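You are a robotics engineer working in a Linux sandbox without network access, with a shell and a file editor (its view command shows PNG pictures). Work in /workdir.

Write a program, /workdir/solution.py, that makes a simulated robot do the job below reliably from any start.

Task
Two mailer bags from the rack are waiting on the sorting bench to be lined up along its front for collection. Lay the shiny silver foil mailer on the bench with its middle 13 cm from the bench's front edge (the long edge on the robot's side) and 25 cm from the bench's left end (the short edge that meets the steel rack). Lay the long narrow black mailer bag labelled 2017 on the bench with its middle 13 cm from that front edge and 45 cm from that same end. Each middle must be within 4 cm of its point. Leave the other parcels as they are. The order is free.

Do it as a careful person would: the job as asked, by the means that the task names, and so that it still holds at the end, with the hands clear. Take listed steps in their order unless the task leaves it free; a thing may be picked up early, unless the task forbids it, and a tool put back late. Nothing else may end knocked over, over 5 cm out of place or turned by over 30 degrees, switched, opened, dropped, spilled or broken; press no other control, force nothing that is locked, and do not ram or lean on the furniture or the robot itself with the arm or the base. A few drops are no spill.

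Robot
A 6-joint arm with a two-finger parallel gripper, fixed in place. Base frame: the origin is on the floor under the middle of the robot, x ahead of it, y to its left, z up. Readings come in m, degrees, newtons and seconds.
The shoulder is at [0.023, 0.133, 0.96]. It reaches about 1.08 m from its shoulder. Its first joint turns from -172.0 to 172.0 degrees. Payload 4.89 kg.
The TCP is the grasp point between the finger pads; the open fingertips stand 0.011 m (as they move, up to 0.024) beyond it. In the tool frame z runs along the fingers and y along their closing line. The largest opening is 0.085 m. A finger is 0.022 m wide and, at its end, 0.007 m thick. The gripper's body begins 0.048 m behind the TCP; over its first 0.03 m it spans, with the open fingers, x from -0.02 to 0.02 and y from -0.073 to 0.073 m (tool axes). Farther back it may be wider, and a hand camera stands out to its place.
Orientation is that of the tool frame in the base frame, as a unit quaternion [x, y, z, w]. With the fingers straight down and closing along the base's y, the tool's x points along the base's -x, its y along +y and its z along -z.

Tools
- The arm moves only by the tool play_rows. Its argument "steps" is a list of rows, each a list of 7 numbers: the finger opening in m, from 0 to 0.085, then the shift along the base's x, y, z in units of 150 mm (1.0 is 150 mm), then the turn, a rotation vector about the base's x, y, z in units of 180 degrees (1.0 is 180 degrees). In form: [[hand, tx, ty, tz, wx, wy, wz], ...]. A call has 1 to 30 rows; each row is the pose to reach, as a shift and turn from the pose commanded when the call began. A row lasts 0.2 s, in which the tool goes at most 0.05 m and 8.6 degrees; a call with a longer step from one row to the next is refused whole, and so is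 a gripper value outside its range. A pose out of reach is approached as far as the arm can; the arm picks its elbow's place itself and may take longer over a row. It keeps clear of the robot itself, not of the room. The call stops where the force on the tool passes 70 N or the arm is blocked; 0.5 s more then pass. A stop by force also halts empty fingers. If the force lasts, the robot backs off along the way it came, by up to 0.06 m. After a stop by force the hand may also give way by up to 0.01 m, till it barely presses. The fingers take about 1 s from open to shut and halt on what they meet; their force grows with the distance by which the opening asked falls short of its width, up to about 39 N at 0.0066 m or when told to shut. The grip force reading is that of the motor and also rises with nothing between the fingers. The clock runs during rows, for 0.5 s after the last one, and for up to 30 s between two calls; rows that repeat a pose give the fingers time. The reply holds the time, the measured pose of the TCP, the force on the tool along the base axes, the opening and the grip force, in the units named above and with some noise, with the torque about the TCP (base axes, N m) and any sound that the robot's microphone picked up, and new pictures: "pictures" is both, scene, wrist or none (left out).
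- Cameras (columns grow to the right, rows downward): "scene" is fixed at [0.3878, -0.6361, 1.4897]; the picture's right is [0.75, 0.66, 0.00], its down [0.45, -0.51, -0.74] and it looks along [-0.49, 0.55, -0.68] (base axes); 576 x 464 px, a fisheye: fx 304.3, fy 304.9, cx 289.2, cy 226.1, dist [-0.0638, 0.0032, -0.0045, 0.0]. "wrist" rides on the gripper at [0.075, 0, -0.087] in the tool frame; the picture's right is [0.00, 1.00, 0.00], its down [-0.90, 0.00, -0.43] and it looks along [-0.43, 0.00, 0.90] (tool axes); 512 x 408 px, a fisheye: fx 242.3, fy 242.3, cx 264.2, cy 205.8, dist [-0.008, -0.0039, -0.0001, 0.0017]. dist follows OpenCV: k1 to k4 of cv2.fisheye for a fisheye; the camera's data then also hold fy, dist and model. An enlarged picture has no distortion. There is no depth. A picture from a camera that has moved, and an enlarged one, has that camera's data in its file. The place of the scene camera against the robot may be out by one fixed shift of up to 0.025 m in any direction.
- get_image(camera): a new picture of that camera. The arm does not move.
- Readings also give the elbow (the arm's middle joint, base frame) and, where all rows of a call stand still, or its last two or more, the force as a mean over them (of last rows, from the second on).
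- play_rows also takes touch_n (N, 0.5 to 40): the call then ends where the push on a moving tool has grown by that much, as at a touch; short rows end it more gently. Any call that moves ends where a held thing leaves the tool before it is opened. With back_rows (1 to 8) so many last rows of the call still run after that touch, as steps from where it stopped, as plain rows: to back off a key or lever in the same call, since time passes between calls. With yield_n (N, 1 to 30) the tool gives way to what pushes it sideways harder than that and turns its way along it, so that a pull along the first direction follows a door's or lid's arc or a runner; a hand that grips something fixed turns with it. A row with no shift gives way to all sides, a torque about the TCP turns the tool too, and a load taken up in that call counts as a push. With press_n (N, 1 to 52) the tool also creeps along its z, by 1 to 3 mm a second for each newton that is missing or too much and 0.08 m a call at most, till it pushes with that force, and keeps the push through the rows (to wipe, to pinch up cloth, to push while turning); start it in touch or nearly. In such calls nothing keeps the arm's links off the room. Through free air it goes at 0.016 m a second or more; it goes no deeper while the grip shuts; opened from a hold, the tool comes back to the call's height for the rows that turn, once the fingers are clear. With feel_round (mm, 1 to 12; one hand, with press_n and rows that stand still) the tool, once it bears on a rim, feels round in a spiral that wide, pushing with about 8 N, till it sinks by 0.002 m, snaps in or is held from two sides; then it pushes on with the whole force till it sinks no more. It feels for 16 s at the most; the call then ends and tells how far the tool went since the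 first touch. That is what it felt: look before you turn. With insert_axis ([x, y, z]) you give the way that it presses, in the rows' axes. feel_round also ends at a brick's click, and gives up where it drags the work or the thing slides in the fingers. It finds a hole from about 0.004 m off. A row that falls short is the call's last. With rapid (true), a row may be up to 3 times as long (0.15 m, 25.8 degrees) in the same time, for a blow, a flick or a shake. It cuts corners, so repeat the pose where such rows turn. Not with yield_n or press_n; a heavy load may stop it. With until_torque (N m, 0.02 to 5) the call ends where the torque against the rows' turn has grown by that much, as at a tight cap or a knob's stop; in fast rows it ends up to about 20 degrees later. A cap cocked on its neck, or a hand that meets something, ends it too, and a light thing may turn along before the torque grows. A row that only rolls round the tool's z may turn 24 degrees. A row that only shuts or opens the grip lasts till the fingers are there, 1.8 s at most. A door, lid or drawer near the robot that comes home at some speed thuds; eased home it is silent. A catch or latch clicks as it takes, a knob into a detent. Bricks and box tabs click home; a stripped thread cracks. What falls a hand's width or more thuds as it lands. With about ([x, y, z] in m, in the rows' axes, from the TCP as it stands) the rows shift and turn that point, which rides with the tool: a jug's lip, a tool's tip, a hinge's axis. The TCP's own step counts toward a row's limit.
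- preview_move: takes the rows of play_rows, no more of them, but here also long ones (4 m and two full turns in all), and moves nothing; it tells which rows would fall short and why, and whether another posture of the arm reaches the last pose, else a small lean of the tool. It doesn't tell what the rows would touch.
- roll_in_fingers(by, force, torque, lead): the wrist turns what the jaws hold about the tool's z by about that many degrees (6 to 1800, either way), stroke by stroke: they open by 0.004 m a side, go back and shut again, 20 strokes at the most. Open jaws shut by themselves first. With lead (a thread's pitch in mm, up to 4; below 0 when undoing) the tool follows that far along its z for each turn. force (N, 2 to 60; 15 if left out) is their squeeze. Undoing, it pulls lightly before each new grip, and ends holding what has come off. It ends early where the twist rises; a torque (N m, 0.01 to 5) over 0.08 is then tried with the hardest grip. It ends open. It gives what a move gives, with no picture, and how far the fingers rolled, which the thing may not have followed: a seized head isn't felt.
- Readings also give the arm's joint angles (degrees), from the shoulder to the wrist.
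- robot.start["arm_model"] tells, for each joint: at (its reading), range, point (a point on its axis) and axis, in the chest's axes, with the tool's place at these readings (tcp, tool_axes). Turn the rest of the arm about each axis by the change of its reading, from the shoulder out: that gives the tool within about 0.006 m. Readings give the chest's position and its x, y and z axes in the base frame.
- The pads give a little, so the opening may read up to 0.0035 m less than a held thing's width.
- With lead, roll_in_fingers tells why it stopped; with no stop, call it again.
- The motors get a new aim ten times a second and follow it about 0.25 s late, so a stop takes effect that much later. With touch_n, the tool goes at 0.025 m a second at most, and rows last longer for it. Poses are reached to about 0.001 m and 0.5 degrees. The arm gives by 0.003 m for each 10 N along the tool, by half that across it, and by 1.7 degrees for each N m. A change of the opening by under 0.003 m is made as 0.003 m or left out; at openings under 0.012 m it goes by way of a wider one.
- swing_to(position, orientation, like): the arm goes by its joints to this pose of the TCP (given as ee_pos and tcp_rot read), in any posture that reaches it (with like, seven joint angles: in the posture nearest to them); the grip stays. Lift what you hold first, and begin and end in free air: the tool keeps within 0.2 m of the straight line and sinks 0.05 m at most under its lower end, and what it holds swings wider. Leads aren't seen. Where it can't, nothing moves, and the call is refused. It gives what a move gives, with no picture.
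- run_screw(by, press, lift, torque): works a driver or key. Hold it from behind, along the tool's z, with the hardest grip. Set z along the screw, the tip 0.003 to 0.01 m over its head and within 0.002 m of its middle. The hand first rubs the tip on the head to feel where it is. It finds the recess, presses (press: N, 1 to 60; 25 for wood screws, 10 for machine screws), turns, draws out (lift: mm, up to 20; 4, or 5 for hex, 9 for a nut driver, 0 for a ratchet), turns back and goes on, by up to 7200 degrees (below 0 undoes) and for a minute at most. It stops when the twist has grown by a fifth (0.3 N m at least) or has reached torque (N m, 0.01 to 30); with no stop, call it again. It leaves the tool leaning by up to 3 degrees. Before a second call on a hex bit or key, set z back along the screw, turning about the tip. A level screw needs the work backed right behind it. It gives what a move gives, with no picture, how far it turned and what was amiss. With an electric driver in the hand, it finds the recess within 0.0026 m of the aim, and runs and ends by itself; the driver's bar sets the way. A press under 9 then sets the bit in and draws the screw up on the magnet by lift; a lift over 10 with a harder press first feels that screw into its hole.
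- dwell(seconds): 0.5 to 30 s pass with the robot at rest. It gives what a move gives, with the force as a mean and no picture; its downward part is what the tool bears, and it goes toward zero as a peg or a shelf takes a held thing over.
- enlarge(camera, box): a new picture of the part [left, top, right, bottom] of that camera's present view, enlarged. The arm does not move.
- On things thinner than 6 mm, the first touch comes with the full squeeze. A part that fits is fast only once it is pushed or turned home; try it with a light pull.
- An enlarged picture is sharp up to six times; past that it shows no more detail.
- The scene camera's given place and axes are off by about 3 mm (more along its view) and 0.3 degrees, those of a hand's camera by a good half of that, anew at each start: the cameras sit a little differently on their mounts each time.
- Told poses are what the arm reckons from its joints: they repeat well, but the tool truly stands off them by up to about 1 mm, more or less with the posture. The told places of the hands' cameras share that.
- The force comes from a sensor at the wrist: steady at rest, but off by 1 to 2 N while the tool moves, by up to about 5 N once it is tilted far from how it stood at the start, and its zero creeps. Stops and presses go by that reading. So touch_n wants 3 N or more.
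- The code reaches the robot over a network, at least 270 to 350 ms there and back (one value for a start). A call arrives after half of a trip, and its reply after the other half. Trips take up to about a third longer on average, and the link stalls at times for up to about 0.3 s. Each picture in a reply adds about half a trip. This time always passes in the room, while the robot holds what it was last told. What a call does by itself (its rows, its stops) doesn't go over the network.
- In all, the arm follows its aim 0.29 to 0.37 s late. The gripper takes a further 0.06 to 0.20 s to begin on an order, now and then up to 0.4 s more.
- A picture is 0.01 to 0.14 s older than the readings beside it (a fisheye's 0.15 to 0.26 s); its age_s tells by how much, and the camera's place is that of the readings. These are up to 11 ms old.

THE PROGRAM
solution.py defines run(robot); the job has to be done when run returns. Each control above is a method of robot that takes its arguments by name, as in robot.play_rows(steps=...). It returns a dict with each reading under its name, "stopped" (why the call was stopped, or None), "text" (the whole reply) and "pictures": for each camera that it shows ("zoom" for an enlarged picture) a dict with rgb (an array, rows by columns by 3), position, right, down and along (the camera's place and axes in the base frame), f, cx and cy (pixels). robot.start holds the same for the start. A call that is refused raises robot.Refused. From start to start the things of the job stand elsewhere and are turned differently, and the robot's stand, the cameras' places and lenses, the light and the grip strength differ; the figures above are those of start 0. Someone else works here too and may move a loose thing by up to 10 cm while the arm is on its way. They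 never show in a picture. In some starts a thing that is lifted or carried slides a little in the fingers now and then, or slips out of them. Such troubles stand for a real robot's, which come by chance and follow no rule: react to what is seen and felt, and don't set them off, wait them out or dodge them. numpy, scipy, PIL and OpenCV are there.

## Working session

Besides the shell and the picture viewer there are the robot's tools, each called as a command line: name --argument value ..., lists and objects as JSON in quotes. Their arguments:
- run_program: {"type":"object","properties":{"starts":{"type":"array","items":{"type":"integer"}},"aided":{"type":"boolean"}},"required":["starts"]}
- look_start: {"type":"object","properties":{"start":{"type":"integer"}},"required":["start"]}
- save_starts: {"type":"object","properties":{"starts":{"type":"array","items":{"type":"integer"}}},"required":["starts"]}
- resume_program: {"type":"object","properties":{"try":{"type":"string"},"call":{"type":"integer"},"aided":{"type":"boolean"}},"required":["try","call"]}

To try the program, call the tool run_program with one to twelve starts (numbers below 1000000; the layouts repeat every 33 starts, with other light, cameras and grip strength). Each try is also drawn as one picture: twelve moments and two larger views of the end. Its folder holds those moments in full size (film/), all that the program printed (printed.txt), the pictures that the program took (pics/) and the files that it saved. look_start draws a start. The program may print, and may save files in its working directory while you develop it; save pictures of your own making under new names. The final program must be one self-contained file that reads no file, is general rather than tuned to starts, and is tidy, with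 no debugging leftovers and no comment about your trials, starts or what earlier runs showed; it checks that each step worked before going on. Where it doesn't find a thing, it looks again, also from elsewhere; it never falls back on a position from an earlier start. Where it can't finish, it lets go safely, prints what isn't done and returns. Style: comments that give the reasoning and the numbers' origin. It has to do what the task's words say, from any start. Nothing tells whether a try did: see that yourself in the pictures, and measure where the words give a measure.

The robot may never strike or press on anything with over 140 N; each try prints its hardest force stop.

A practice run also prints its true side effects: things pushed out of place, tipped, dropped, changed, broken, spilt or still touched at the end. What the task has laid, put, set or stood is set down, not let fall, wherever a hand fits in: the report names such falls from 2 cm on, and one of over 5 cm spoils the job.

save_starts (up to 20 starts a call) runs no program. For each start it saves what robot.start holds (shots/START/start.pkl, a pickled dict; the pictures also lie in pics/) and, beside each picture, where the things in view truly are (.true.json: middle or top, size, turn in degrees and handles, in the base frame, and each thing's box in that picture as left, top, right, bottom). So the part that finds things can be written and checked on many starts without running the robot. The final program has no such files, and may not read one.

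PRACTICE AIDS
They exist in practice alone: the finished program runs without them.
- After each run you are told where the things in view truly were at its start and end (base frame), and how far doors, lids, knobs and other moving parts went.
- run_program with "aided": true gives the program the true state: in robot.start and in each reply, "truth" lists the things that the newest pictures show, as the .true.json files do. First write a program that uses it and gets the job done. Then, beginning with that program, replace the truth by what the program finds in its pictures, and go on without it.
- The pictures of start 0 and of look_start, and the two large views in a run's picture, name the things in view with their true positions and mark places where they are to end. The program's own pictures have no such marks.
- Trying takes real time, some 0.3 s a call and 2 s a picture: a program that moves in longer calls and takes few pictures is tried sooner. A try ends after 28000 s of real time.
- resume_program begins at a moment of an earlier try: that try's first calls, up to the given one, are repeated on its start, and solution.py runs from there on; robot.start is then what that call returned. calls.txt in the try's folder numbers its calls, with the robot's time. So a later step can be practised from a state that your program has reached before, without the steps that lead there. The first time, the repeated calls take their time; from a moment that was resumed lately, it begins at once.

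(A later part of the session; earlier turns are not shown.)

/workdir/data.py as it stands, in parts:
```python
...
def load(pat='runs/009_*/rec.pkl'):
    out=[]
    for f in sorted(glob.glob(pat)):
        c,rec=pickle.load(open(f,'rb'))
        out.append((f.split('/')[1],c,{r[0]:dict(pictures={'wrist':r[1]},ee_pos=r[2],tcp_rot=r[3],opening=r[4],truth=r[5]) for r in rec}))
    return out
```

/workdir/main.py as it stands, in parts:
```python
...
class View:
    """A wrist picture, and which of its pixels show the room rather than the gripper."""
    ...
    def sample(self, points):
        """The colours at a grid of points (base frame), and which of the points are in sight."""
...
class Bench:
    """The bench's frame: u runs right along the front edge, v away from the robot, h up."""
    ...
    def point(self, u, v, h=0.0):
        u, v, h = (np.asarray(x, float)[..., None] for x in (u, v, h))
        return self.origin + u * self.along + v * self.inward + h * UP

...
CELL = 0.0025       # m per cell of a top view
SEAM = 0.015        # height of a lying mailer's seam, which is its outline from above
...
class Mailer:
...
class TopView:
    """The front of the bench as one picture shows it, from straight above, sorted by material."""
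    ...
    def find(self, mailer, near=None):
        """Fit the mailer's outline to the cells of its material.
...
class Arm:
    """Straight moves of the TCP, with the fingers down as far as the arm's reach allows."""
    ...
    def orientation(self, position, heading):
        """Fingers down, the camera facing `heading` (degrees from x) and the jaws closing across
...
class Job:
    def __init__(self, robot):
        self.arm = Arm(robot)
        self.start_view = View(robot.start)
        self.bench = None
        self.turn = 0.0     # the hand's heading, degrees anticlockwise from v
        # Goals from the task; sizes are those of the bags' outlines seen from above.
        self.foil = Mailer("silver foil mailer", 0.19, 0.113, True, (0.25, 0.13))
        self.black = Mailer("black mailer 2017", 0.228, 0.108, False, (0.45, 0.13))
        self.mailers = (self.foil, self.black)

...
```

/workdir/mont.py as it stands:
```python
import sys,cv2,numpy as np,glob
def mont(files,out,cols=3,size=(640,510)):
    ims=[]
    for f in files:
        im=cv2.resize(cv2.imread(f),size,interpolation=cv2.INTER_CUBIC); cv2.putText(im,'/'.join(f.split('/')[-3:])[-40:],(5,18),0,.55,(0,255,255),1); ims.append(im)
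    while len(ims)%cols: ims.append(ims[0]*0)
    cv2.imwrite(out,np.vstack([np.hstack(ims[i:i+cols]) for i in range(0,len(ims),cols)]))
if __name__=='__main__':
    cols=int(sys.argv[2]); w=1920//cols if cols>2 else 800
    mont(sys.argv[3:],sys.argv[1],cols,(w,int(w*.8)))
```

```bash
cd /workdir && sed -n 1,52p runs/010_start4/calls.txt | cut -c1-260; python3 -c "
import pickle,numpy as np
L=pickle.load(open('runs/010_start4/log.pkl','rb'))
for r in L: print(r['t'],np.round(r['ee_pos'],3),r['joint angles'],r.get('stopped'))
print(L[0].keys())
"
```

```text
1 3.2 s play_rows
2 4.7 s play_rows
3 7.1 s play_rows
4 8.5 s play_rows
5 10.5 s play_rows
6 12.0 s play_rows
7 15.2 s play_rows
8 16.6 s play_rows
9 20.8 s play_rows
10 22.2 s play_rows
11 24.9 s play_rows
12 26.4 s play_rows
13 30.1 s play_rows
14 31.4 s play_rows
15 33.2 s play_rows
16 34.7 s play_rows
17 36.7 s play_rows
18 37.9 s play_rows
19 39.3 s play_rows
20 41.5 s play_rows
21 43.3 s play_rows
22 45.1 s play_rows
23 46.9 s play_rows
24 48.8 s play_rows
25 50.5 s play_rows
26 51.7 s play_rows
27 53.1 s play_rows
28 54.9 s play_rows
29 56.2 s play_rows
30 57.6 s play_rows
31 59.7 s play_rows
32 61.5 s play_rows
33 63.1 s play_rows
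34 64.9 s play_rows
35 66.4 s play_rows
36 68.0 s play_rows
37 73.5 s play_rows
38 74.9 s play_rows
39 79.2 s play_rows
40 80.6 s play_rows
41 83.2 s play_rows
42 84.7 s play_rows
43 88.3 s play_rows
44 89.7 s play_rows
45 93.7 s play_rows
46 95.3 s play_rows
47 102.3 s play_rows
48 103.6 s play_rows
49 105.8 s play_rows
50 108.0 s play_rows
51 109.8 s play_rows
52 112.4 s play_rows
4.7 [0.439 0.438 1.1  ] [35.7, 9.9, 0.0, 85.6, 95.5, 89.9, -9.3] None
8.5 [0.507 0.651 1.1  ] [45.8, 43.8, 0.0, 35.0, 78.7, 90.1, 0.8] None
12.0 [0.575 0.711 0.97 ] [45.3, 63.9, 0.0, 16.4, 80.3, 90.1, 0.4] None
16.6 [0.77  0.415 1.079] [20.9, 51.1, 0.0, 24.9, 76.0, 90.0, -23.6] None
22.2 [0.934 0.378 0.949] [15.3, 67.4, 0.0, 17.6, 100.0, 90.1, -117.6] None
26.4 [0.94  0.379 0.854] [15.2, 73.7, 0.0, 17.5, 103.3, 89.8, -123.5] None
31.4 [0.94  0.38  0.949] [15.3, 68.3, 0.0, 16.2, 100.7, 89.9, -175.2] None
34.7 [0.939 0.38  0.949] [15.3, 68.0, 0.0, 17.0, 101.1, 89.9, -175.2] None
39.3 [0.938 0.381 0.949] [15.4, 68.0, 0.0, 17.0, 101.1, 90.0, -175.1] None
53.1 [0.929 0.39  0.939] [16.4, 66.7, 0.0, 20.9, 103.4, 91.2, -175.3] None
57.6 [0.929 0.391 0.939] [16.6, 67.2, 0.0, 19.7, 102.5, 91.6, -175.2] None
74.9 [0.876 0.308 1.08 ] [11.9, 57.9, 0.0, 13.9, 79.0, 90.0, -33.4] None
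80.6 [0.874 0.314 0.949] [12.3, 60.3, 0.0, 26.8, 87.4, 90.2, 49.7] None
84.7 [0.876 0.315 0.855] [12.3, 62.5, 0.0, 36.1, 98.5, 89.9, 51.2] None
89.7 [0.876 0.315 0.802] [12.3, 64.9, 0.0, 39.2, 104.0, 89.9, 51.7] None
113.8 [0.524 0.662 1.079] [45.5, 47.3, 0.0, 32.0, 79.4, 90.1, 1.1] None
118.7 [0.752 0.468 0.95 ] [24.8, 51.8, 0.0, 42.7, 94.5, 90.0, -20.1] None
123.0 [0.747 0.47  0.855] [25.1, 54.5, 0.0, 51.8, 106.2, 90.0, -23.6] None
128.1 [0.748 0.47  0.805] [25.3, 57.3, 0.0, 54.2, 111.6, 90.9, -23.4] None
149.2 [0.524 0.663 1.08 ] [45.5, 47.0, 0.0, 32.5, 80.0, 90.0, 0.6] None
153.2 [0.631 0.572 0.95 ] [35.5, 46.8, 0.0, 52.0, 98.7, 89.9, 24.6] None
157.3 [0.628 0.58  0.854] [36.0, 51.1, 0.0, 58.4, 109.5, 89.9, 21.6] None
162.5 [0.628 0.579 0.801] [36.0, 54.2, 0.0, 60.8, 115.0, 89.9, 21.0] None
182.1 [0.523 0.663 1.08 ] [45.6, 47.2, 0.0, 32.1, 79.3, 90.1, 1.0] None
dict_keys(['stopped', 't', 'ee_pos', 'tcp_rot', 'wrist_force', 'mean force', 'torque', 'opening', 'grasp_force', 'joint angles', 'elbow', "joints allow a turn about the tool's z of", 'chest position', 'chest axes', 'pictures'])
```

View /workdir/runs/010_start4/film.png

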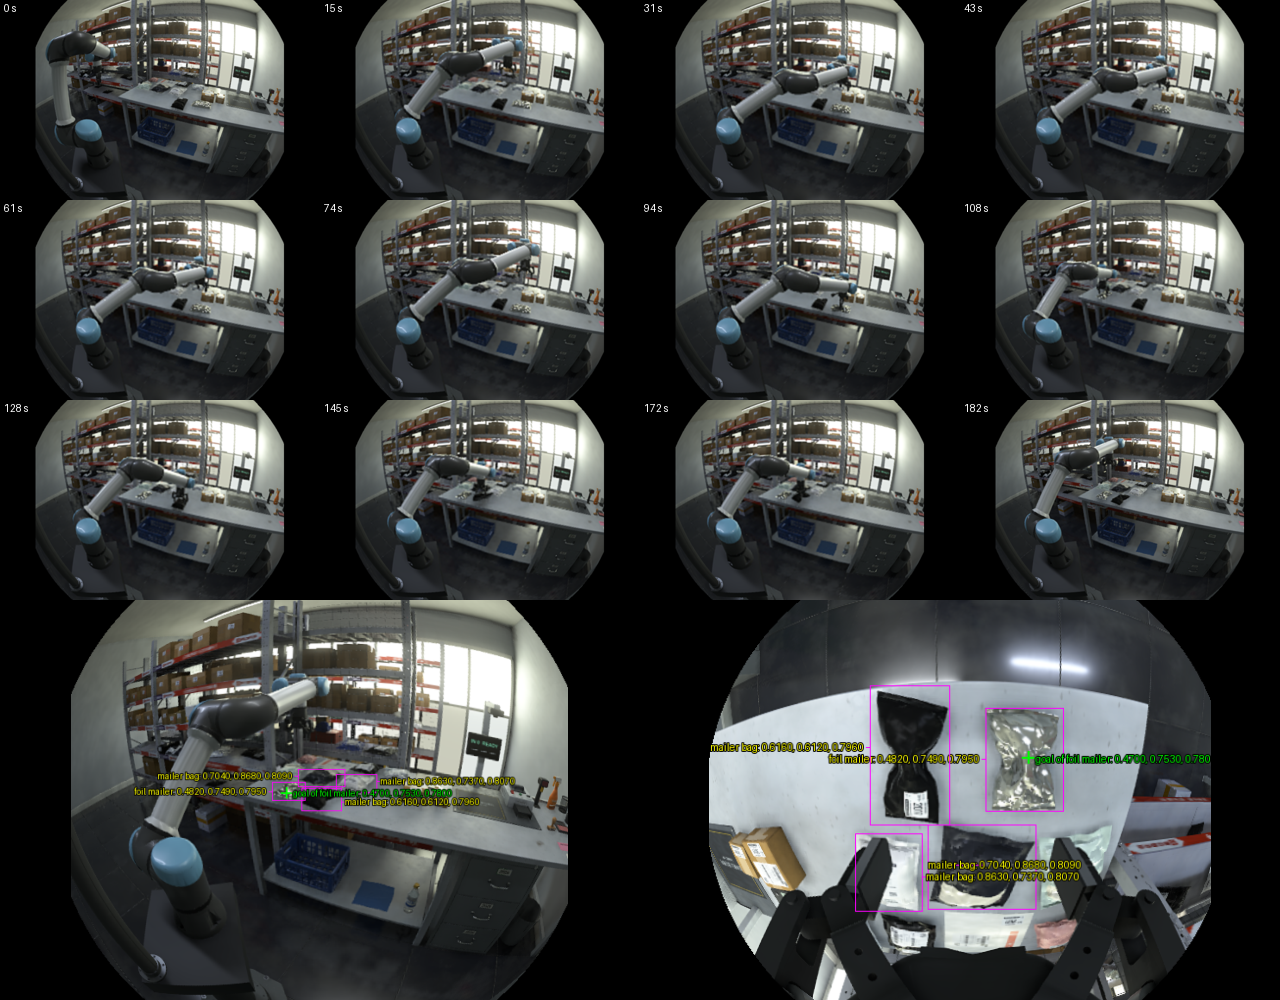

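```bash
cd /workdir && sed -n 55,90p runs/010_start4/calls.txt | tr '\n' ';'; python3 - <<'E'
import cv2,numpy as np
ims=[]
for f in ['08_128s','09_145s','10_172s']:
    im=cv2.imread(f'runs/010_start4/film/{f}.png'); print(im.shape)
    ims.append(cv2.resize(im[130:260,290:440],None,fx=4,fy=4,interpolation=cv2.INTER_CUBIC))
cv2.imwrite('pics/a.png',np.hstack(ims))
E
```

```text
55 118.7 s play_rows;56 121.4 s play_rows;57 123.0 s play_rows;58 126.7 s play_rows;59 128.1 s play_rows;60 132.2 s play_rows;61 134.2 s play_rows;62 137.4 s play_rows;63 139.5 s play_rows;64 143.1 s play_rows;65 145.1 s play_rows;66 147.7 s play_rows;67 149.2 s play_rows;68 151.8 s play_rows;69 153.2 s play_rows;70 155.9 s play_rows;71 157.3 s play_rows;72 161.0 s play_rows;73 162.5 s play_rows;74 167.1 s play_rows;75 168.7 s play_rows;76 171.5 s play_rows;77 173.7 s play_rows;78 176.1 s play_rows;79 178.0 s play_rows;80 180.6 s play_rows;81 182.1 s play_rows;(400, 640, 3)
(400, 640, 3)
(400, 640, 3)
```

View /workdir/pics/a.png

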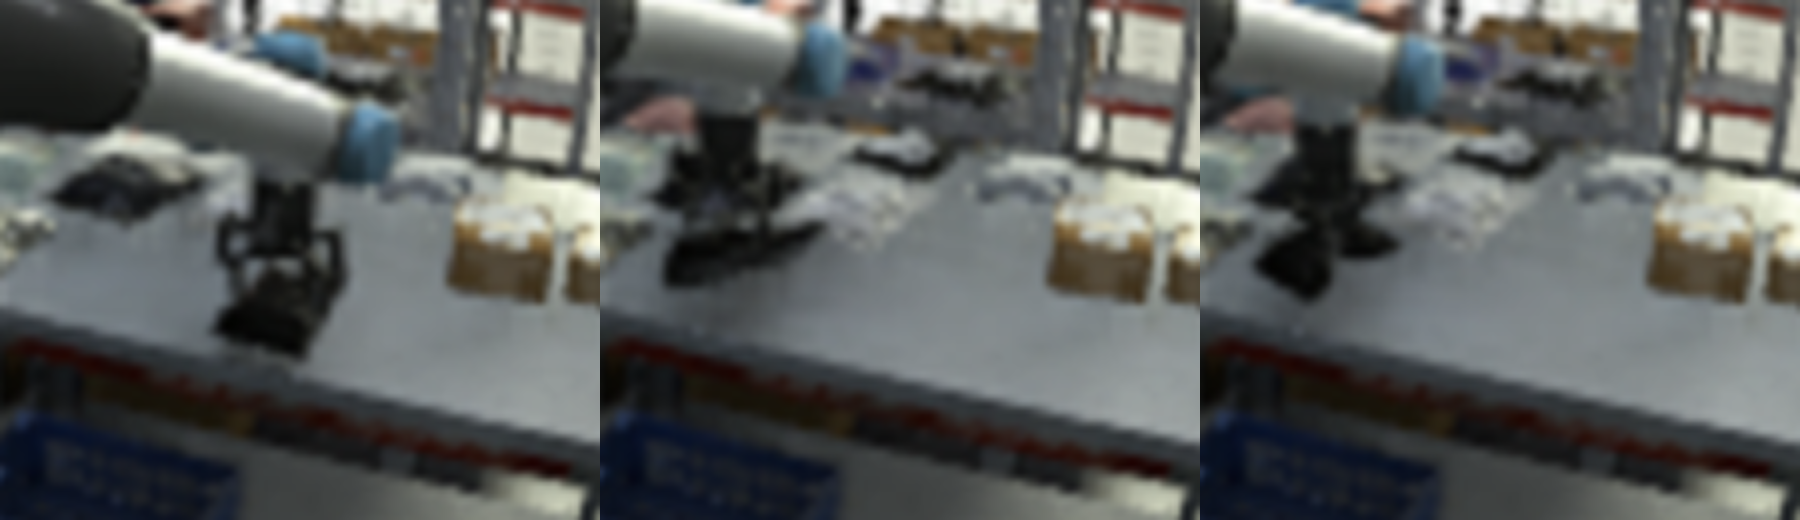

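```bash
cd /workdir && cat > solution.py <<'E'
import numpy as np
def run(robot):
    def st(tag,r): print(tag,r['t'],np.round(r['ee_pos'],4),r['opening'],r['grasp_force'],r['wrist_force'],r.get('mean force'),r['torque'],r['stopped'],flush=True)
    st('start',robot.start)
    r=robot.play_rows(steps=[[0.085,0,0,0,0,0,0]]*2,pictures='wrist'); st('open',r)
    robot.enlarge(camera='scene',box=[270,170,370,250])
    for i in range(5):
        r=robot.play_rows(steps=[[0.085,0,0,0.01/0.15,0,0,0]]*5,pictures='wrist'); st('up',r)
        if i in (1,4): robot.enlarge(camera='scene',box=[270,170,370,250])
    print(r['text'])
E
```

```text
(no output)
```

resume_program --try "010_start4" --call 63

```text
start 4: the program ran to its end; ended at 156 s after 9 calls; force stops 0; side effects: mailer bag was let fall 2 cm into its place; picture: runs/011_start4/film.png
truly, at the start (base frame, m): foil mailer middle [0.934, 0.378, 0.799], turned 143.0 degrees; sorting bench front top [0.894, 0.329, 0.78], turned -45.0 degrees; mailer bag middle [0.756, 0.469, 0.805], turned 45.0 degrees
truly, at the end (base frame, m): foil mailer middle [0.482, 0.749, 0.795]; sorting bench front top [0.894, 0.329, 0.78], turned -45.0 degrees; mailer bag middle [0.63, 0.583, 0.796]; mailer bag middle [0.863, 0.737, 0.807], turned -45.0 degrees; mailer bag middle [0.704, 0.868, 0.809], turned -45.0 degrees; mailer bag middle [0.553, 1.024, 0.801], turned -45.0 degrees
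start 139.5 [0.6159 0.6136 0.8153] 0.0172 7.2 [0.7, -1.4, 4.4] None [0.06, -0.16, -0.01] None
open 143.1 [0.6157 0.6141 0.8155] 0.0848 0.0 [0.5, -0.1, -1.2] [0.2, 0.05, -0.26] [-0.15, -0.02, -0.02] None
up 145.8 [0.6154 0.6127 0.8226] 0.0848 0.1 [-0.1, -0.3, -1.6] [-0.03, -0.34, -1.32] [-0.14, -0.07, -0.01] None
up 148.0 [0.6154 0.6135 0.8329] 0.0848 0.1 [0.3, 0.2, -1.2] [0.22, 0.09, -1.12] [-0.18, 0.03, 0.02] None
up 150.7 [0.6155 0.6134 0.8429] 0.0848 0.1 [0.4, -0.3, -1.4] [0.32, -0.22, -1.16] [0.07, 0.06, -0.01] None
up 152.9 [0.6157 0.6131 0.8527] 0.0848 0.2 [0.5, -0.5, -0.4] [0.39, -0.5, -0.55] [0.07, 0.07, 0.0] None
up 155.1 [0.6157 0.6133 0.8631] 0.0848 0.0 [-0.1, 0.2, -0.3] [0.02, -0.06, -0.21] [-0.03, -0.02, 0.0] None
t: 155.1
ee_pos: [0.6157, 0.6133, 0.8631]
tcp_rot: [-0.382, 0.924, -0.003, 0.003]
wrist_force: [-0.1, 0.2, -0.3]
mean force: [0.02, -0.06, -0.21]
torque: [-0.03, -0.02, 0.0]
opening: 0.0848
grasp_force: 0.0
joint angles: [38.6, 53.1, 0.0, 53.3, 106.6, 90.4, -6.3]
elbow: [0.3211, 0.218, 1.2149]
joints allow a turn about the tool's z of: [180.0, -160.0]
chest position: [-0.0001, 0.0002, 0.9602]
chest axes: [[1.0, 0.0, 0.0], [0.0, 1.0, 0.0], [0.0, 0.0, 1.0]]
```

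```bash
cd /workdir && ls runs/011_start4/pics/*.png; python3 mont.py pics/a.png 3 $(ls runs/011_start4/pics/*.png | grep -v '000_' | tail -9)
```

```text
runs/011_start4/pics/086_wrist.png
runs/011_start4/pics/087_zoom.png
runs/011_start4/pics/088_wrist.png
runs/011_start4/pics/090_wrist.png
runs/011_start4/pics/091_zoom.png
runs/011_start4/pics/092_wrist.png
runs/011_start4/pics/093_wrist.png
runs/011_start4/pics/094_wrist.png
runs/011_start4/pics/096_zoom.png
```

View /workdir/pics/a.png

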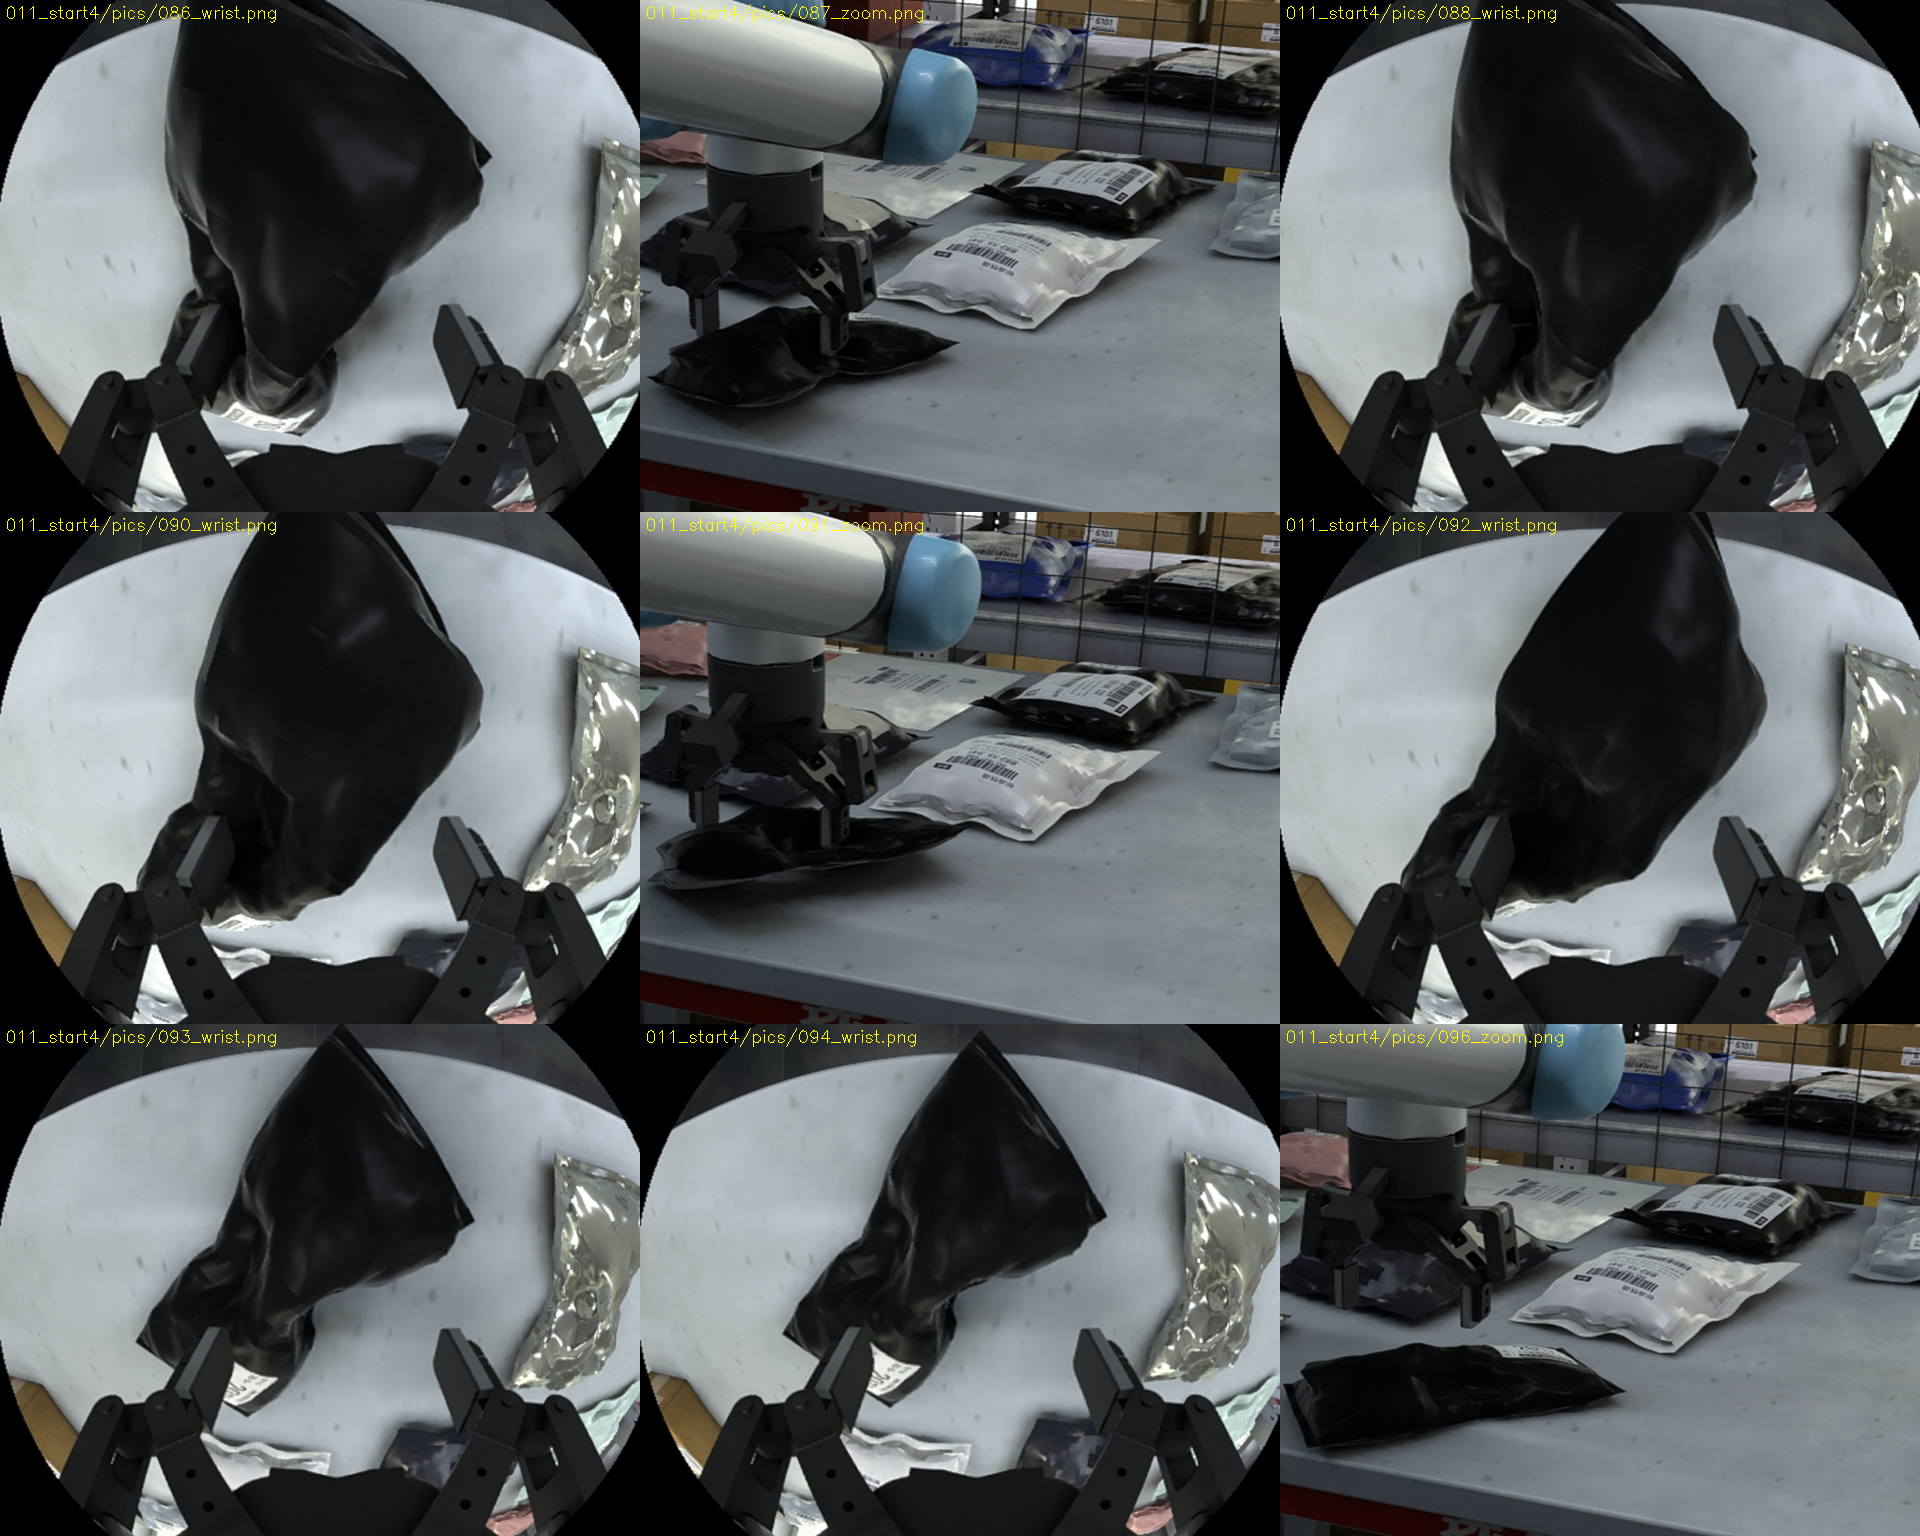

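```bash
cd /workdir && cat > solution.py <<'E'
import numpy as np
def run(robot):
    def st(tag,r): print(tag,r['t'],np.round(r['ee_pos'][2]-0.78,4),r['opening'],r['grasp_force'],r.get('mean force'),r['torque'],r['stopped'],flush=True)
    st('start',robot.start)
    r=robot.play_rows(steps=[[0.085,0,0,0,0,0,0]]*2); st('open',r)
    r=robot.play_rows(steps=[[0.085,0,0,0.015/0.15,0,0,0]]*5); st('up',r)
    for i in range(12):
        r=robot.dwell(seconds=1.5); st('wait',r)
    robot.enlarge(camera='scene',box=[270,170,370,250])
    r=robot.play_rows(steps=[[0.085,0,0,0.025/0.15,0,0,0]]*5,pictures='wrist'); st('up',r)
E
```

```text
(no output)
```

resume_program --try "010_start4" --call 63

```text
start 4: the program ran to its end; ended at 176 s after 16 calls; force stops 0; side effects: none; picture: runs/012_start4/film.png
truly, at the start (base frame, m): foil mailer middle [0.934, 0.378, 0.799], turned 143.0 degrees; sorting bench front top [0.894, 0.329, 0.78], turned -45.0 degrees; mailer bag middle [0.756, 0.469, 0.805], turned 45.0 degrees
truly, at the end (base frame, m): foil mailer middle [0.482, 0.749, 0.795]; sorting bench front top [0.894, 0.329, 0.78], turned -45.0 degrees; mailer bag middle [0.636, 0.593, 0.796]; mailer bag middle [0.863, 0.737, 0.807], turned -45.0 degrees; mailer bag middle [0.704, 0.868, 0.809], turned -45.0 degrees; mailer bag middle [0.553, 1.024, 0.801], turned -45.0 degrees
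start 139.5 0.0353 0.0172 7.2 None [0.06, -0.16, -0.01] None
open 143.1 0.0355 0.0848 0.0 [0.2, 0.05, -0.26] [-0.15, -0.02, -0.02] None
up 145.2 0.0476 0.0848 0.2 [0.32, -0.17, -0.99] [-0.05, 0.14, 0.01] None
wait 147.6 0.0477 0.0848 0.0 [0.21, -0.29, -1.07] [0.05, 0.06, 0.0] None
wait 149.9 0.0479 0.0848 0.2 [0.23, -0.23, -0.68] [0.04, 0.04, -0.01] None
wait 152.2 0.0479 0.0848 0.1 [0.21, -0.23, -0.31] [0.03, 0.03, -0.01] None
wait 154.6 0.0479 0.0848 0.0 [0.22, -0.29, -0.29] [0.03, 0.03, -0.02] None
wait 156.9 0.0479 0.0848 0.1 [0.16, -0.24, -0.28] [0.01, 0.07, -0.01] None
wait 159.2 0.0479 0.0848 0.1 [0.17, -0.25, -0.26] [0.03, 0.02, -0.01] None
wait 161.7 0.0479 0.0848 0.0 [0.16, -0.24, -0.23] [0.05, -0.01, -0.01] None
wait 164.0 0.0479 0.0848 0.0 [0.15, -0.25, -0.21] [0.07, 0.01, -0.01] None
wait 166.3 0.0479 0.0848 0.0 [0.14, -0.26, -0.23] [0.04, 0.06, -0.01] None
wait 168.7 0.0479 0.0848 0.0 [0.16, -0.28, -0.26] [0.04, 0.02, -0.01] None
wait 171.0 0.0479 0.0848 0.0 [0.13, -0.29, -0.29] [0.01, 0.0, -0.02] None
wait 173.3 0.0479 0.0848 0.1 [0.12, -0.29, -0.27] [0.03, -0.01, -0.01] None
up 176.1 0.0729 0.0848 0.1 [0.09, -0.31, 0.0] [0.01, -0.02, -0.01] None
```

```bash
cd /workdir && python3 -c "
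import pickle,numpy as np
from scipy.spatial.transform import Rotation as R
for s in (4,9,27):
  L=pickle.load(open(f'runs/010_start{s}/log.pkl','rb'))
  print(s)
  for r in L: print('  ',r['t'],round(r['ee_pos'][2]-.78,3),np.round(R.from_quat(r['tcp_rot']).inv().apply([0,0,1])[:2],2),r['mean force'][2], end=';')
  print()
"; grep BENCH runs/010*/printed.txt; cat runs/010_start9/printed.txt | grep -A9 HOLD | head -0
```

```text
4
   4.7 0.32 [-0.  0.] 0.43;   8.5 0.32 [ 0. -0.] 0.48;   12.0 0.19 [ 0. -0.] -0.05;   16.6 0.299 [0. 0.] 0.22;   22.2 0.169 [ 0.12 -0.23] 0.32;   26.4 0.075 [ 0.11 -0.17] 0.81;   31.4 0.169 [ 0.28 -0.02] 0.2;   34.7 0.169 [ 0.28 -0.02] 0.29;   39.3 0.169 [ 0.28 -0.02] 0.48;   53.1 0.159 [ 0.27 -0.  ] 0.36;   57.6 0.159 [0.27 0.01] 0.84;   74.9 0.3 [-0.1  -0.07] 0.12;   80.6 0.169 [-0.01  0.  ] -0.16;   84.7 0.075 [ 0. -0.] 0.04;   89.7 0.022 [ 0. -0.] 5.62;   113.8 0.299 [-0. -0.] -0.33;   118.7 0.17 [0. 0.] -0.05;   123.0 0.075 [-0.  0.] 0.27;   128.1 0.025 [ 0.   -0.02] 7.56;   149.2 0.3 [-0.01 -0.  ] -0.37;   153.2 0.169 [0. 0.] -0.39;   157.3 0.074 [-0.  0.] 0.28;   162.5 0.021 [0. 0.] 0.29;   182.1 0.3 [-0. -0.] -0.39;
9
   3.8 0.32 [0. 0.] 0.06;   7.2 0.32 [ 0. -0.] 0.03;   10.7 0.19 [-0.  0.] 0.13;   16.8 0.299 [-0.  0.] 0.46;   20.7 0.169 [-0. -0.] 0.56;   24.6 0.074 [-0. -0.] -0.08;   29.4 0.023 [-0. -0.] 5.42;   53.1 0.298 [ 0. -0.] 0.02;   59.2 0.169 [-0.  0.] 0.33;   63.9 0.075 [0. 0.] -0.33;   67.4 0.169 [-0.   -0.01] -0.7;   70.7 0.17 [0. 0.] 0.67;   74.5 0.075 [-0.  0.] 0.31;   79.4 0.023 [-0.01 -0.  ] 6.15;   100.7 0.299 [ 0.01 -0.  ] -0.27;
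27
   5.4 0.32 [ 0. -0.] 0.63;   8.7 0.191 [-0.  0.] 0.34;   13.3 0.298 [-0. -0.] -0.48;   17.4 0.169 [0. 0.] 0.28;   21.2 0.074 [0. 0.] 0.61;   26.2 0.022 [ 0. -0.] 5.52;   45.7 0.298 [ 0. -0.] -0.27;   49.4 0.17 [0. 0.] 0.7;   53.3 0.074 [-0.01 -0.  ] 0.26;   58.2 0.02 [-0.  0.] 1.58;   80.9 0.298 [-0.  0.] 0.45;   85.4 0.169 [0.01 0.  ] -0.29;   89.4 0.074 [-0.01 -0.  ] 0.37;   94.5 0.023 [-0. -0.] 6.06;   114.5 0.298 [-0.    0.01] -0.14;
runs/010_start27/printed.txt:BENCH 0.1712 0.8044 0.779 0.7063 0.7079 0.0
runs/010_start4/printed.txt:BENCH 0.206 0.8413 0.7794 0.71 0.7042 0.0
runs/010_start9/printed.txt:BENCH 0.1385 0.765 0.7794 0.7082 0.706 0.0
```

```bash
cd /workdir && cat > solution.py <<'E'
import numpy as np
def run(robot):
    def st(tag,r): print(tag,r['t'],np.round(r['ee_pos'][2]-0.78,4),r['opening'],r['grasp_force'],r.get('mean force'),flush=True)
    def dw(tag,n=3):
        print(tag,[robot.dwell(seconds=1.0)['mean force'][2] for i in range(n)],flush=True)
    def mv(op,dz,dx=0,n=4):
        r=robot.play_rows(steps=[[op,dx/0.15*k/n,0,dz/0.15*k/n,0,0,0] for k in range(1,n+1)]); return r
    dw('held 58')
    mv(.015,.02); dw('held 78')
    mv(.015,-.02); dw('held 58')
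    mv(.015,-.025); dw('held 33',1)
    robot.play_rows(steps=[[0.085,0,0,0,0,0,0]]*2); dw('open 33')
    mv(.085,.015); dw('48')
    mv(.085,.027); dw('75')
    mv(.085,.1); dw('175')
    mv(.085,0,.1); dw('175 x')
    mv(.085,0,-.1); dw('175')
    mv(.085,0,-.1); dw('175 -x')
    for op in (.026,.022,.018,.015,.012):
        st('empty',robot.play_rows(steps=[[op,0,0,0,0,0,0]]*2))
    r=mv(.012,.02); st('moved',r)
E
```

```text
(no output)
```

resume_program --try "010_start4" --call 48

```text
start 4: the program ran to its end; ended at 190 s after 47 calls; force stops 0; side effects: none; picture: runs/013_start4/film.png
truly, at the start (base frame, m): foil mailer middle [0.934, 0.378, 0.799], turned 143.0 degrees; sorting bench front top [0.894, 0.329, 0.78], turned -45.0 degrees; mailer bag middle [0.756, 0.469, 0.805], turned 45.0 degrees
truly, at the end (base frame, m): foil mailer middle [0.477, 0.754, 0.795]; sorting bench front top [0.894, 0.329, 0.78], turned -45.0 degrees; mailer bag middle [0.756, 0.469, 0.805], turned 45.0 degrees; mailer bag middle [0.553, 1.024, 0.801], turned -45.0 degrees; mailer bag middle [0.704, 0.868, 0.809], turned -45.0 degrees
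held 58 [-0.36, -0.35, -0.36]
held 78 [-0.58, -0.6, -0.57]
held 58 [-0.36, -0.36, -0.36]
held 33 [3.05]
open 33 [0.25, 0.25, 0.26]
48 [0.02, 0.06, 0.08]
75 [-0.06, -0.04, -0.04]
175 [-0.63, -0.64, -0.61]
175 x [0.05, 0.07, 0.05]
175 [0.12, 0.1, 0.12]
175 -x [0.14, 0.17, 0.14]
empty 182.1 0.1746 0.0256 0.1 [0.71, -0.25, 0.12]
empty 183.5 0.1746 0.0216 0.0 [0.73, -0.25, 0.09]
empty 184.9 0.1746 0.0175 0.0 [0.73, -0.27, 0.08]
empty 186.3 0.1746 0.0148 0.0 [0.75, -0.29, 0.08]
empty 187.7 0.1746 0.0116 0.2 [0.74, -0.28, 0.1]
moved 189.5 0.1941 0.0116 0.1 None
```

```bash
cd /workdir && cat runs/011_start4/pics/086_wrist.json | head -c 700; cat > t6.py <<'E'
import json,cv2,numpy as np,pickle
from main import *
b=Bench(np.array([0.206,0.8413,0.7794]),np.array([0.71,0.7042,0]))
L=pickle.load(open('runs/010_start4/log.pkl','rb'))
black=Mailer("black mailer 2017", 0.228, 0.108, False, (0.45, 0.13))
tiles=[];prev=None
for n,z in zip((86,88,90,92,93,94),(.8155,.8226,.8329,.8429,.8527,.8631)):
    j=json.load(open(f'runs/011_start4/pics/0{n}_wrist.json'))
    cam=dict(L[0]['pictures']['wrist']); cam.update({k:j[k] for k in ('position','right','down','along')})
    cam['rgb']=cv2.imread(f'runs/011_start4/pics/0{n}_wrist.png')[...,::-1]
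    r=dict(pictures={'wrist':cam},ee_pos=np.array([.6155,.6134,z]),tcp_rot=[-0.382,0.924,-0.003,0.003],opening=.0848)
    v=View(r); t=TopView(v,b); f=t.find(black,near=np.array([.45,.13]))
    print(n,f)
    rgb,seen=v.sample(b.point(t.u,t.v,SEAM))
    im=rgb.copy(); im[~t.seen]*=.5; im[t.black&~ndimage.binary_erosion(t.black)]=(255,0,0)
    tiles.append(cv2.resize(im[::-1,140:300][70:],None,fx=2,fy=2).astype(np.uint8)[...,::-1])
cv2.imwrite('pics/a.png',np.hstack(tiles))
E
python3 t6.py
```

```text
{"position": [0.5615, 0.5622, 0.9022], "right": [-0.7053, 0.7086, -0.0173], "down": [0.6322, 0.6399, 0.4367], "along": [0.3205, 0.2972, -0.8995], "f": 242.3, "cx": 264.2, "cy": 205.8, "fy": 242.3, "dist": [-0.008, -0.0039, -0.0001, 0.0017], "model": "fisheye", "age_s": 0.231}86 Sighting(spot=array([0.4610041, 0.09     ]), turn=-12, score=0.4876768887042999, seen=0.7684279084205627, filled=0.6259974241256714, label=0.0)
88 Sighting(spot=array([0.46421294, 0.0875    ]), turn=-10, score=0.4987633526325226, seen=0.7608335614204407, filled=0.6304881572723389, label=0.0)
90 Sighting(spot=array([0.46157036, 0.1125    ]), turn=-20, score=0.6219332218170166, seen=0.8617817163467407, filled=0.7367879748344421, label=0.0)
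92 Sighting(spot=array([0.45477688, 0.115     ]), turn=-38, score=0.8430007100105286, seen=0.8890351057052612, filled=0.875264048576355, label=0.0166908148676157)
93 Sighting(spot=array([0.47477804, 0.1225    ]), turn=-38, score=0.8000224232673645, seen=0.8687506914138794, filled=0.8378603458404541, label=0.0365266315639019)
94 Sighting(spot=array([0.47484846, 0.1225    ]), turn=-38, score=0.815586268901825, seen=0.8847866654396057, filled=0.8527432084083557, label=0.039839133620262146)
```

View /workdir/pics/a.png

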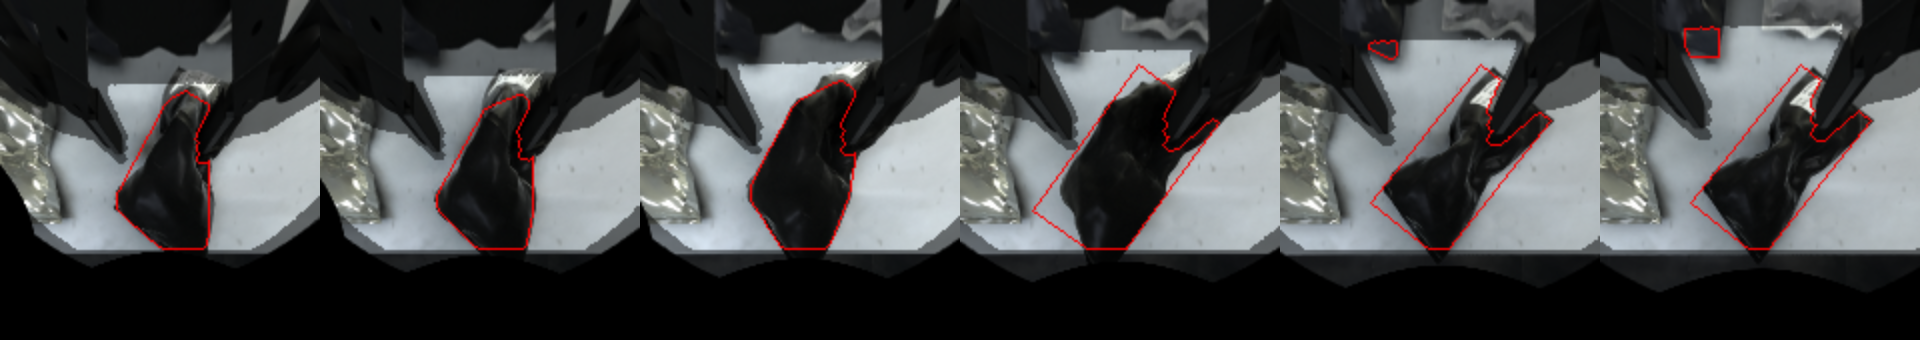

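```bash
cd /workdir && cat > tv.py <<'E'
"""tv.py run idx... : draws top views of logged looks"""
import sys,cv2,numpy as np,pickle,importlib
from main import *
def bench_of(run):
    for l in open(f'runs/{run}/printed.txt'):
        if l.startswith('BENCH'):
            x=list(map(float,l.split()[1:7])); return Bench(np.array(x[:3]),np.array(x[3:]))
FOIL=Mailer("silver foil mailer", 0.19, 0.113, True, (0.25, 0.13)); BLACK=Mailer("black mailer 2017", 0.228, 0.108, False, (0.45, 0.13))
def tile(r,b,tag='',half=0.4):
    v=View(r); t=TopView(v,b)
    rgb,seen=v.sample(b.point(t.u,t.v,SEAM))
    im=rgb.copy(); im[~t.seen]*=.5; im[t.black&~ndimage.binary_erosion(t.black)]=(255,0,0); im[t.foil&~ndimage.binary_erosion(t.foil)]=(0,0,255)
    im=np.ascontiguousarray(im.astype(np.uint8)); txt=[tag]
    for m in (FOIL,BLACK):
        f=t.find(m); txt.append(f'{m.name[:5]} {np.round(f.spot*1000).astype(int)} {f.turn} sc{f.score:.2f} sn{f.seen:.2f} lb{f.label:.2f}')
        c=((f.spot[0]-t.u[0,0])/CELL,(f.spot[1]-t.v[0,0])/CELL)
        cv2.polylines(im,[np.rint(cv2.boxPoints((c,(m.width/CELL,m.length/CELL),f.turn))).astype(np.int32)],True,(0,255,0),1)
    k=int((0.55-half)/CELL); im=np.ascontiguousarray(cv2.resize(im[::-1,k:im.shape[1]-k][20:-20],None,fx=2,fy=2)[...,::-1])
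    for i,s in enumerate(txt): cv2.putText(im,s,(5,15+16*i),0,.5,(0,255,255),1)
    return im
def sheet(tiles,cols=3):
    h=min(t.shape[0] for t in tiles); w=min(t.shape[1] for t in tiles); tiles=[t[:h,:w] for t in tiles]
    while len(tiles)%cols: tiles.append(tiles[0]*0)
    cv2.imwrite('pics/a.png',np.vstack([np.hstack(tiles[i:i+cols]) for i in range(0,len(tiles),cols)]))
if __name__=='__main__':
    tiles=[]
    for a in sys.argv[1:]:
        run,idx=a.split(':'); L=pickle.load(open(f'runs/{run}/log.pkl','rb'))
        for i in idx.split(','):
            r=min(L,key=lambda r:abs(r['t']-float(i[1:]))) if i[0]=='t' else L[int(i)]
            tiles.append(tile(r,bench_of(run),f"{run} t{r['t']} h{r['ee_pos'][2]-.78:.3f}"))
    sheet(tiles)
E
python3 tv.py 010_start27:-1 010_start9:-1 010_start4:-1; cat > t7.py <<'E'
import pickle,json,glob,numpy as np
from main import *
class R: pass
U=np.array([1,-1,0])/2**.5; V=np.array([1,1,0])/2**.5
out=[]
for s in range(33):
    st=pickle.load(open(f'shots/{s}/start.pkl','rb')); r=R(); r.start=st; arm=Arm(r)
    tr={}
    for f in glob.glob(f'shots/{s}/**/*.true.json',recursive=True):
        j=json.load(open(f)); j=j if isinstance(j,list) else j.get('things',j)
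        for t in j: tr.setdefault(t['name'],t)
    if s==0: print(tr.keys(), tr.get('foil mailer'))
    if 'foil mailer' not in tr: continue
    p=np.array(tr['foil mailer']['middle']); p[2]=.78+.021
    d=p-arm.shoulder; d[2]=0; d/=np.linalg.norm(d)
    def lean(p):
        o=arm.orientation(p,45); return None if o is None else round(np.degrees(np.arccos(-o.apply([0,0,1])[2])))
    out.append((s,lean(p),lean(p+.05*d),lean(p+.1*d)))
print(out)
E
python3 t7.py
```

```text
dict_keys(['foil mailer', 'sorting bench front', 'mailer bag']) {'name': 'foil mailer', 'centre': [0.915, 0.354, 0.799], 'size': [0.2, 0.12, 0.037], 'yaw': 133.0, 'tilt': 0, 'foot_top_z': [0.78, 0.817], 'box': [254, 288, 344, 341]}Traceback (most recent call last):
  File "/workdir/t7.py", line 14, in <module>
    p=np.array(tr['foil mailer']['middle']); p[2]=.78+.021
               ~~~~~~~~~~~~~~~~~^^^^^^^^^^
KeyError: 'middle'
```

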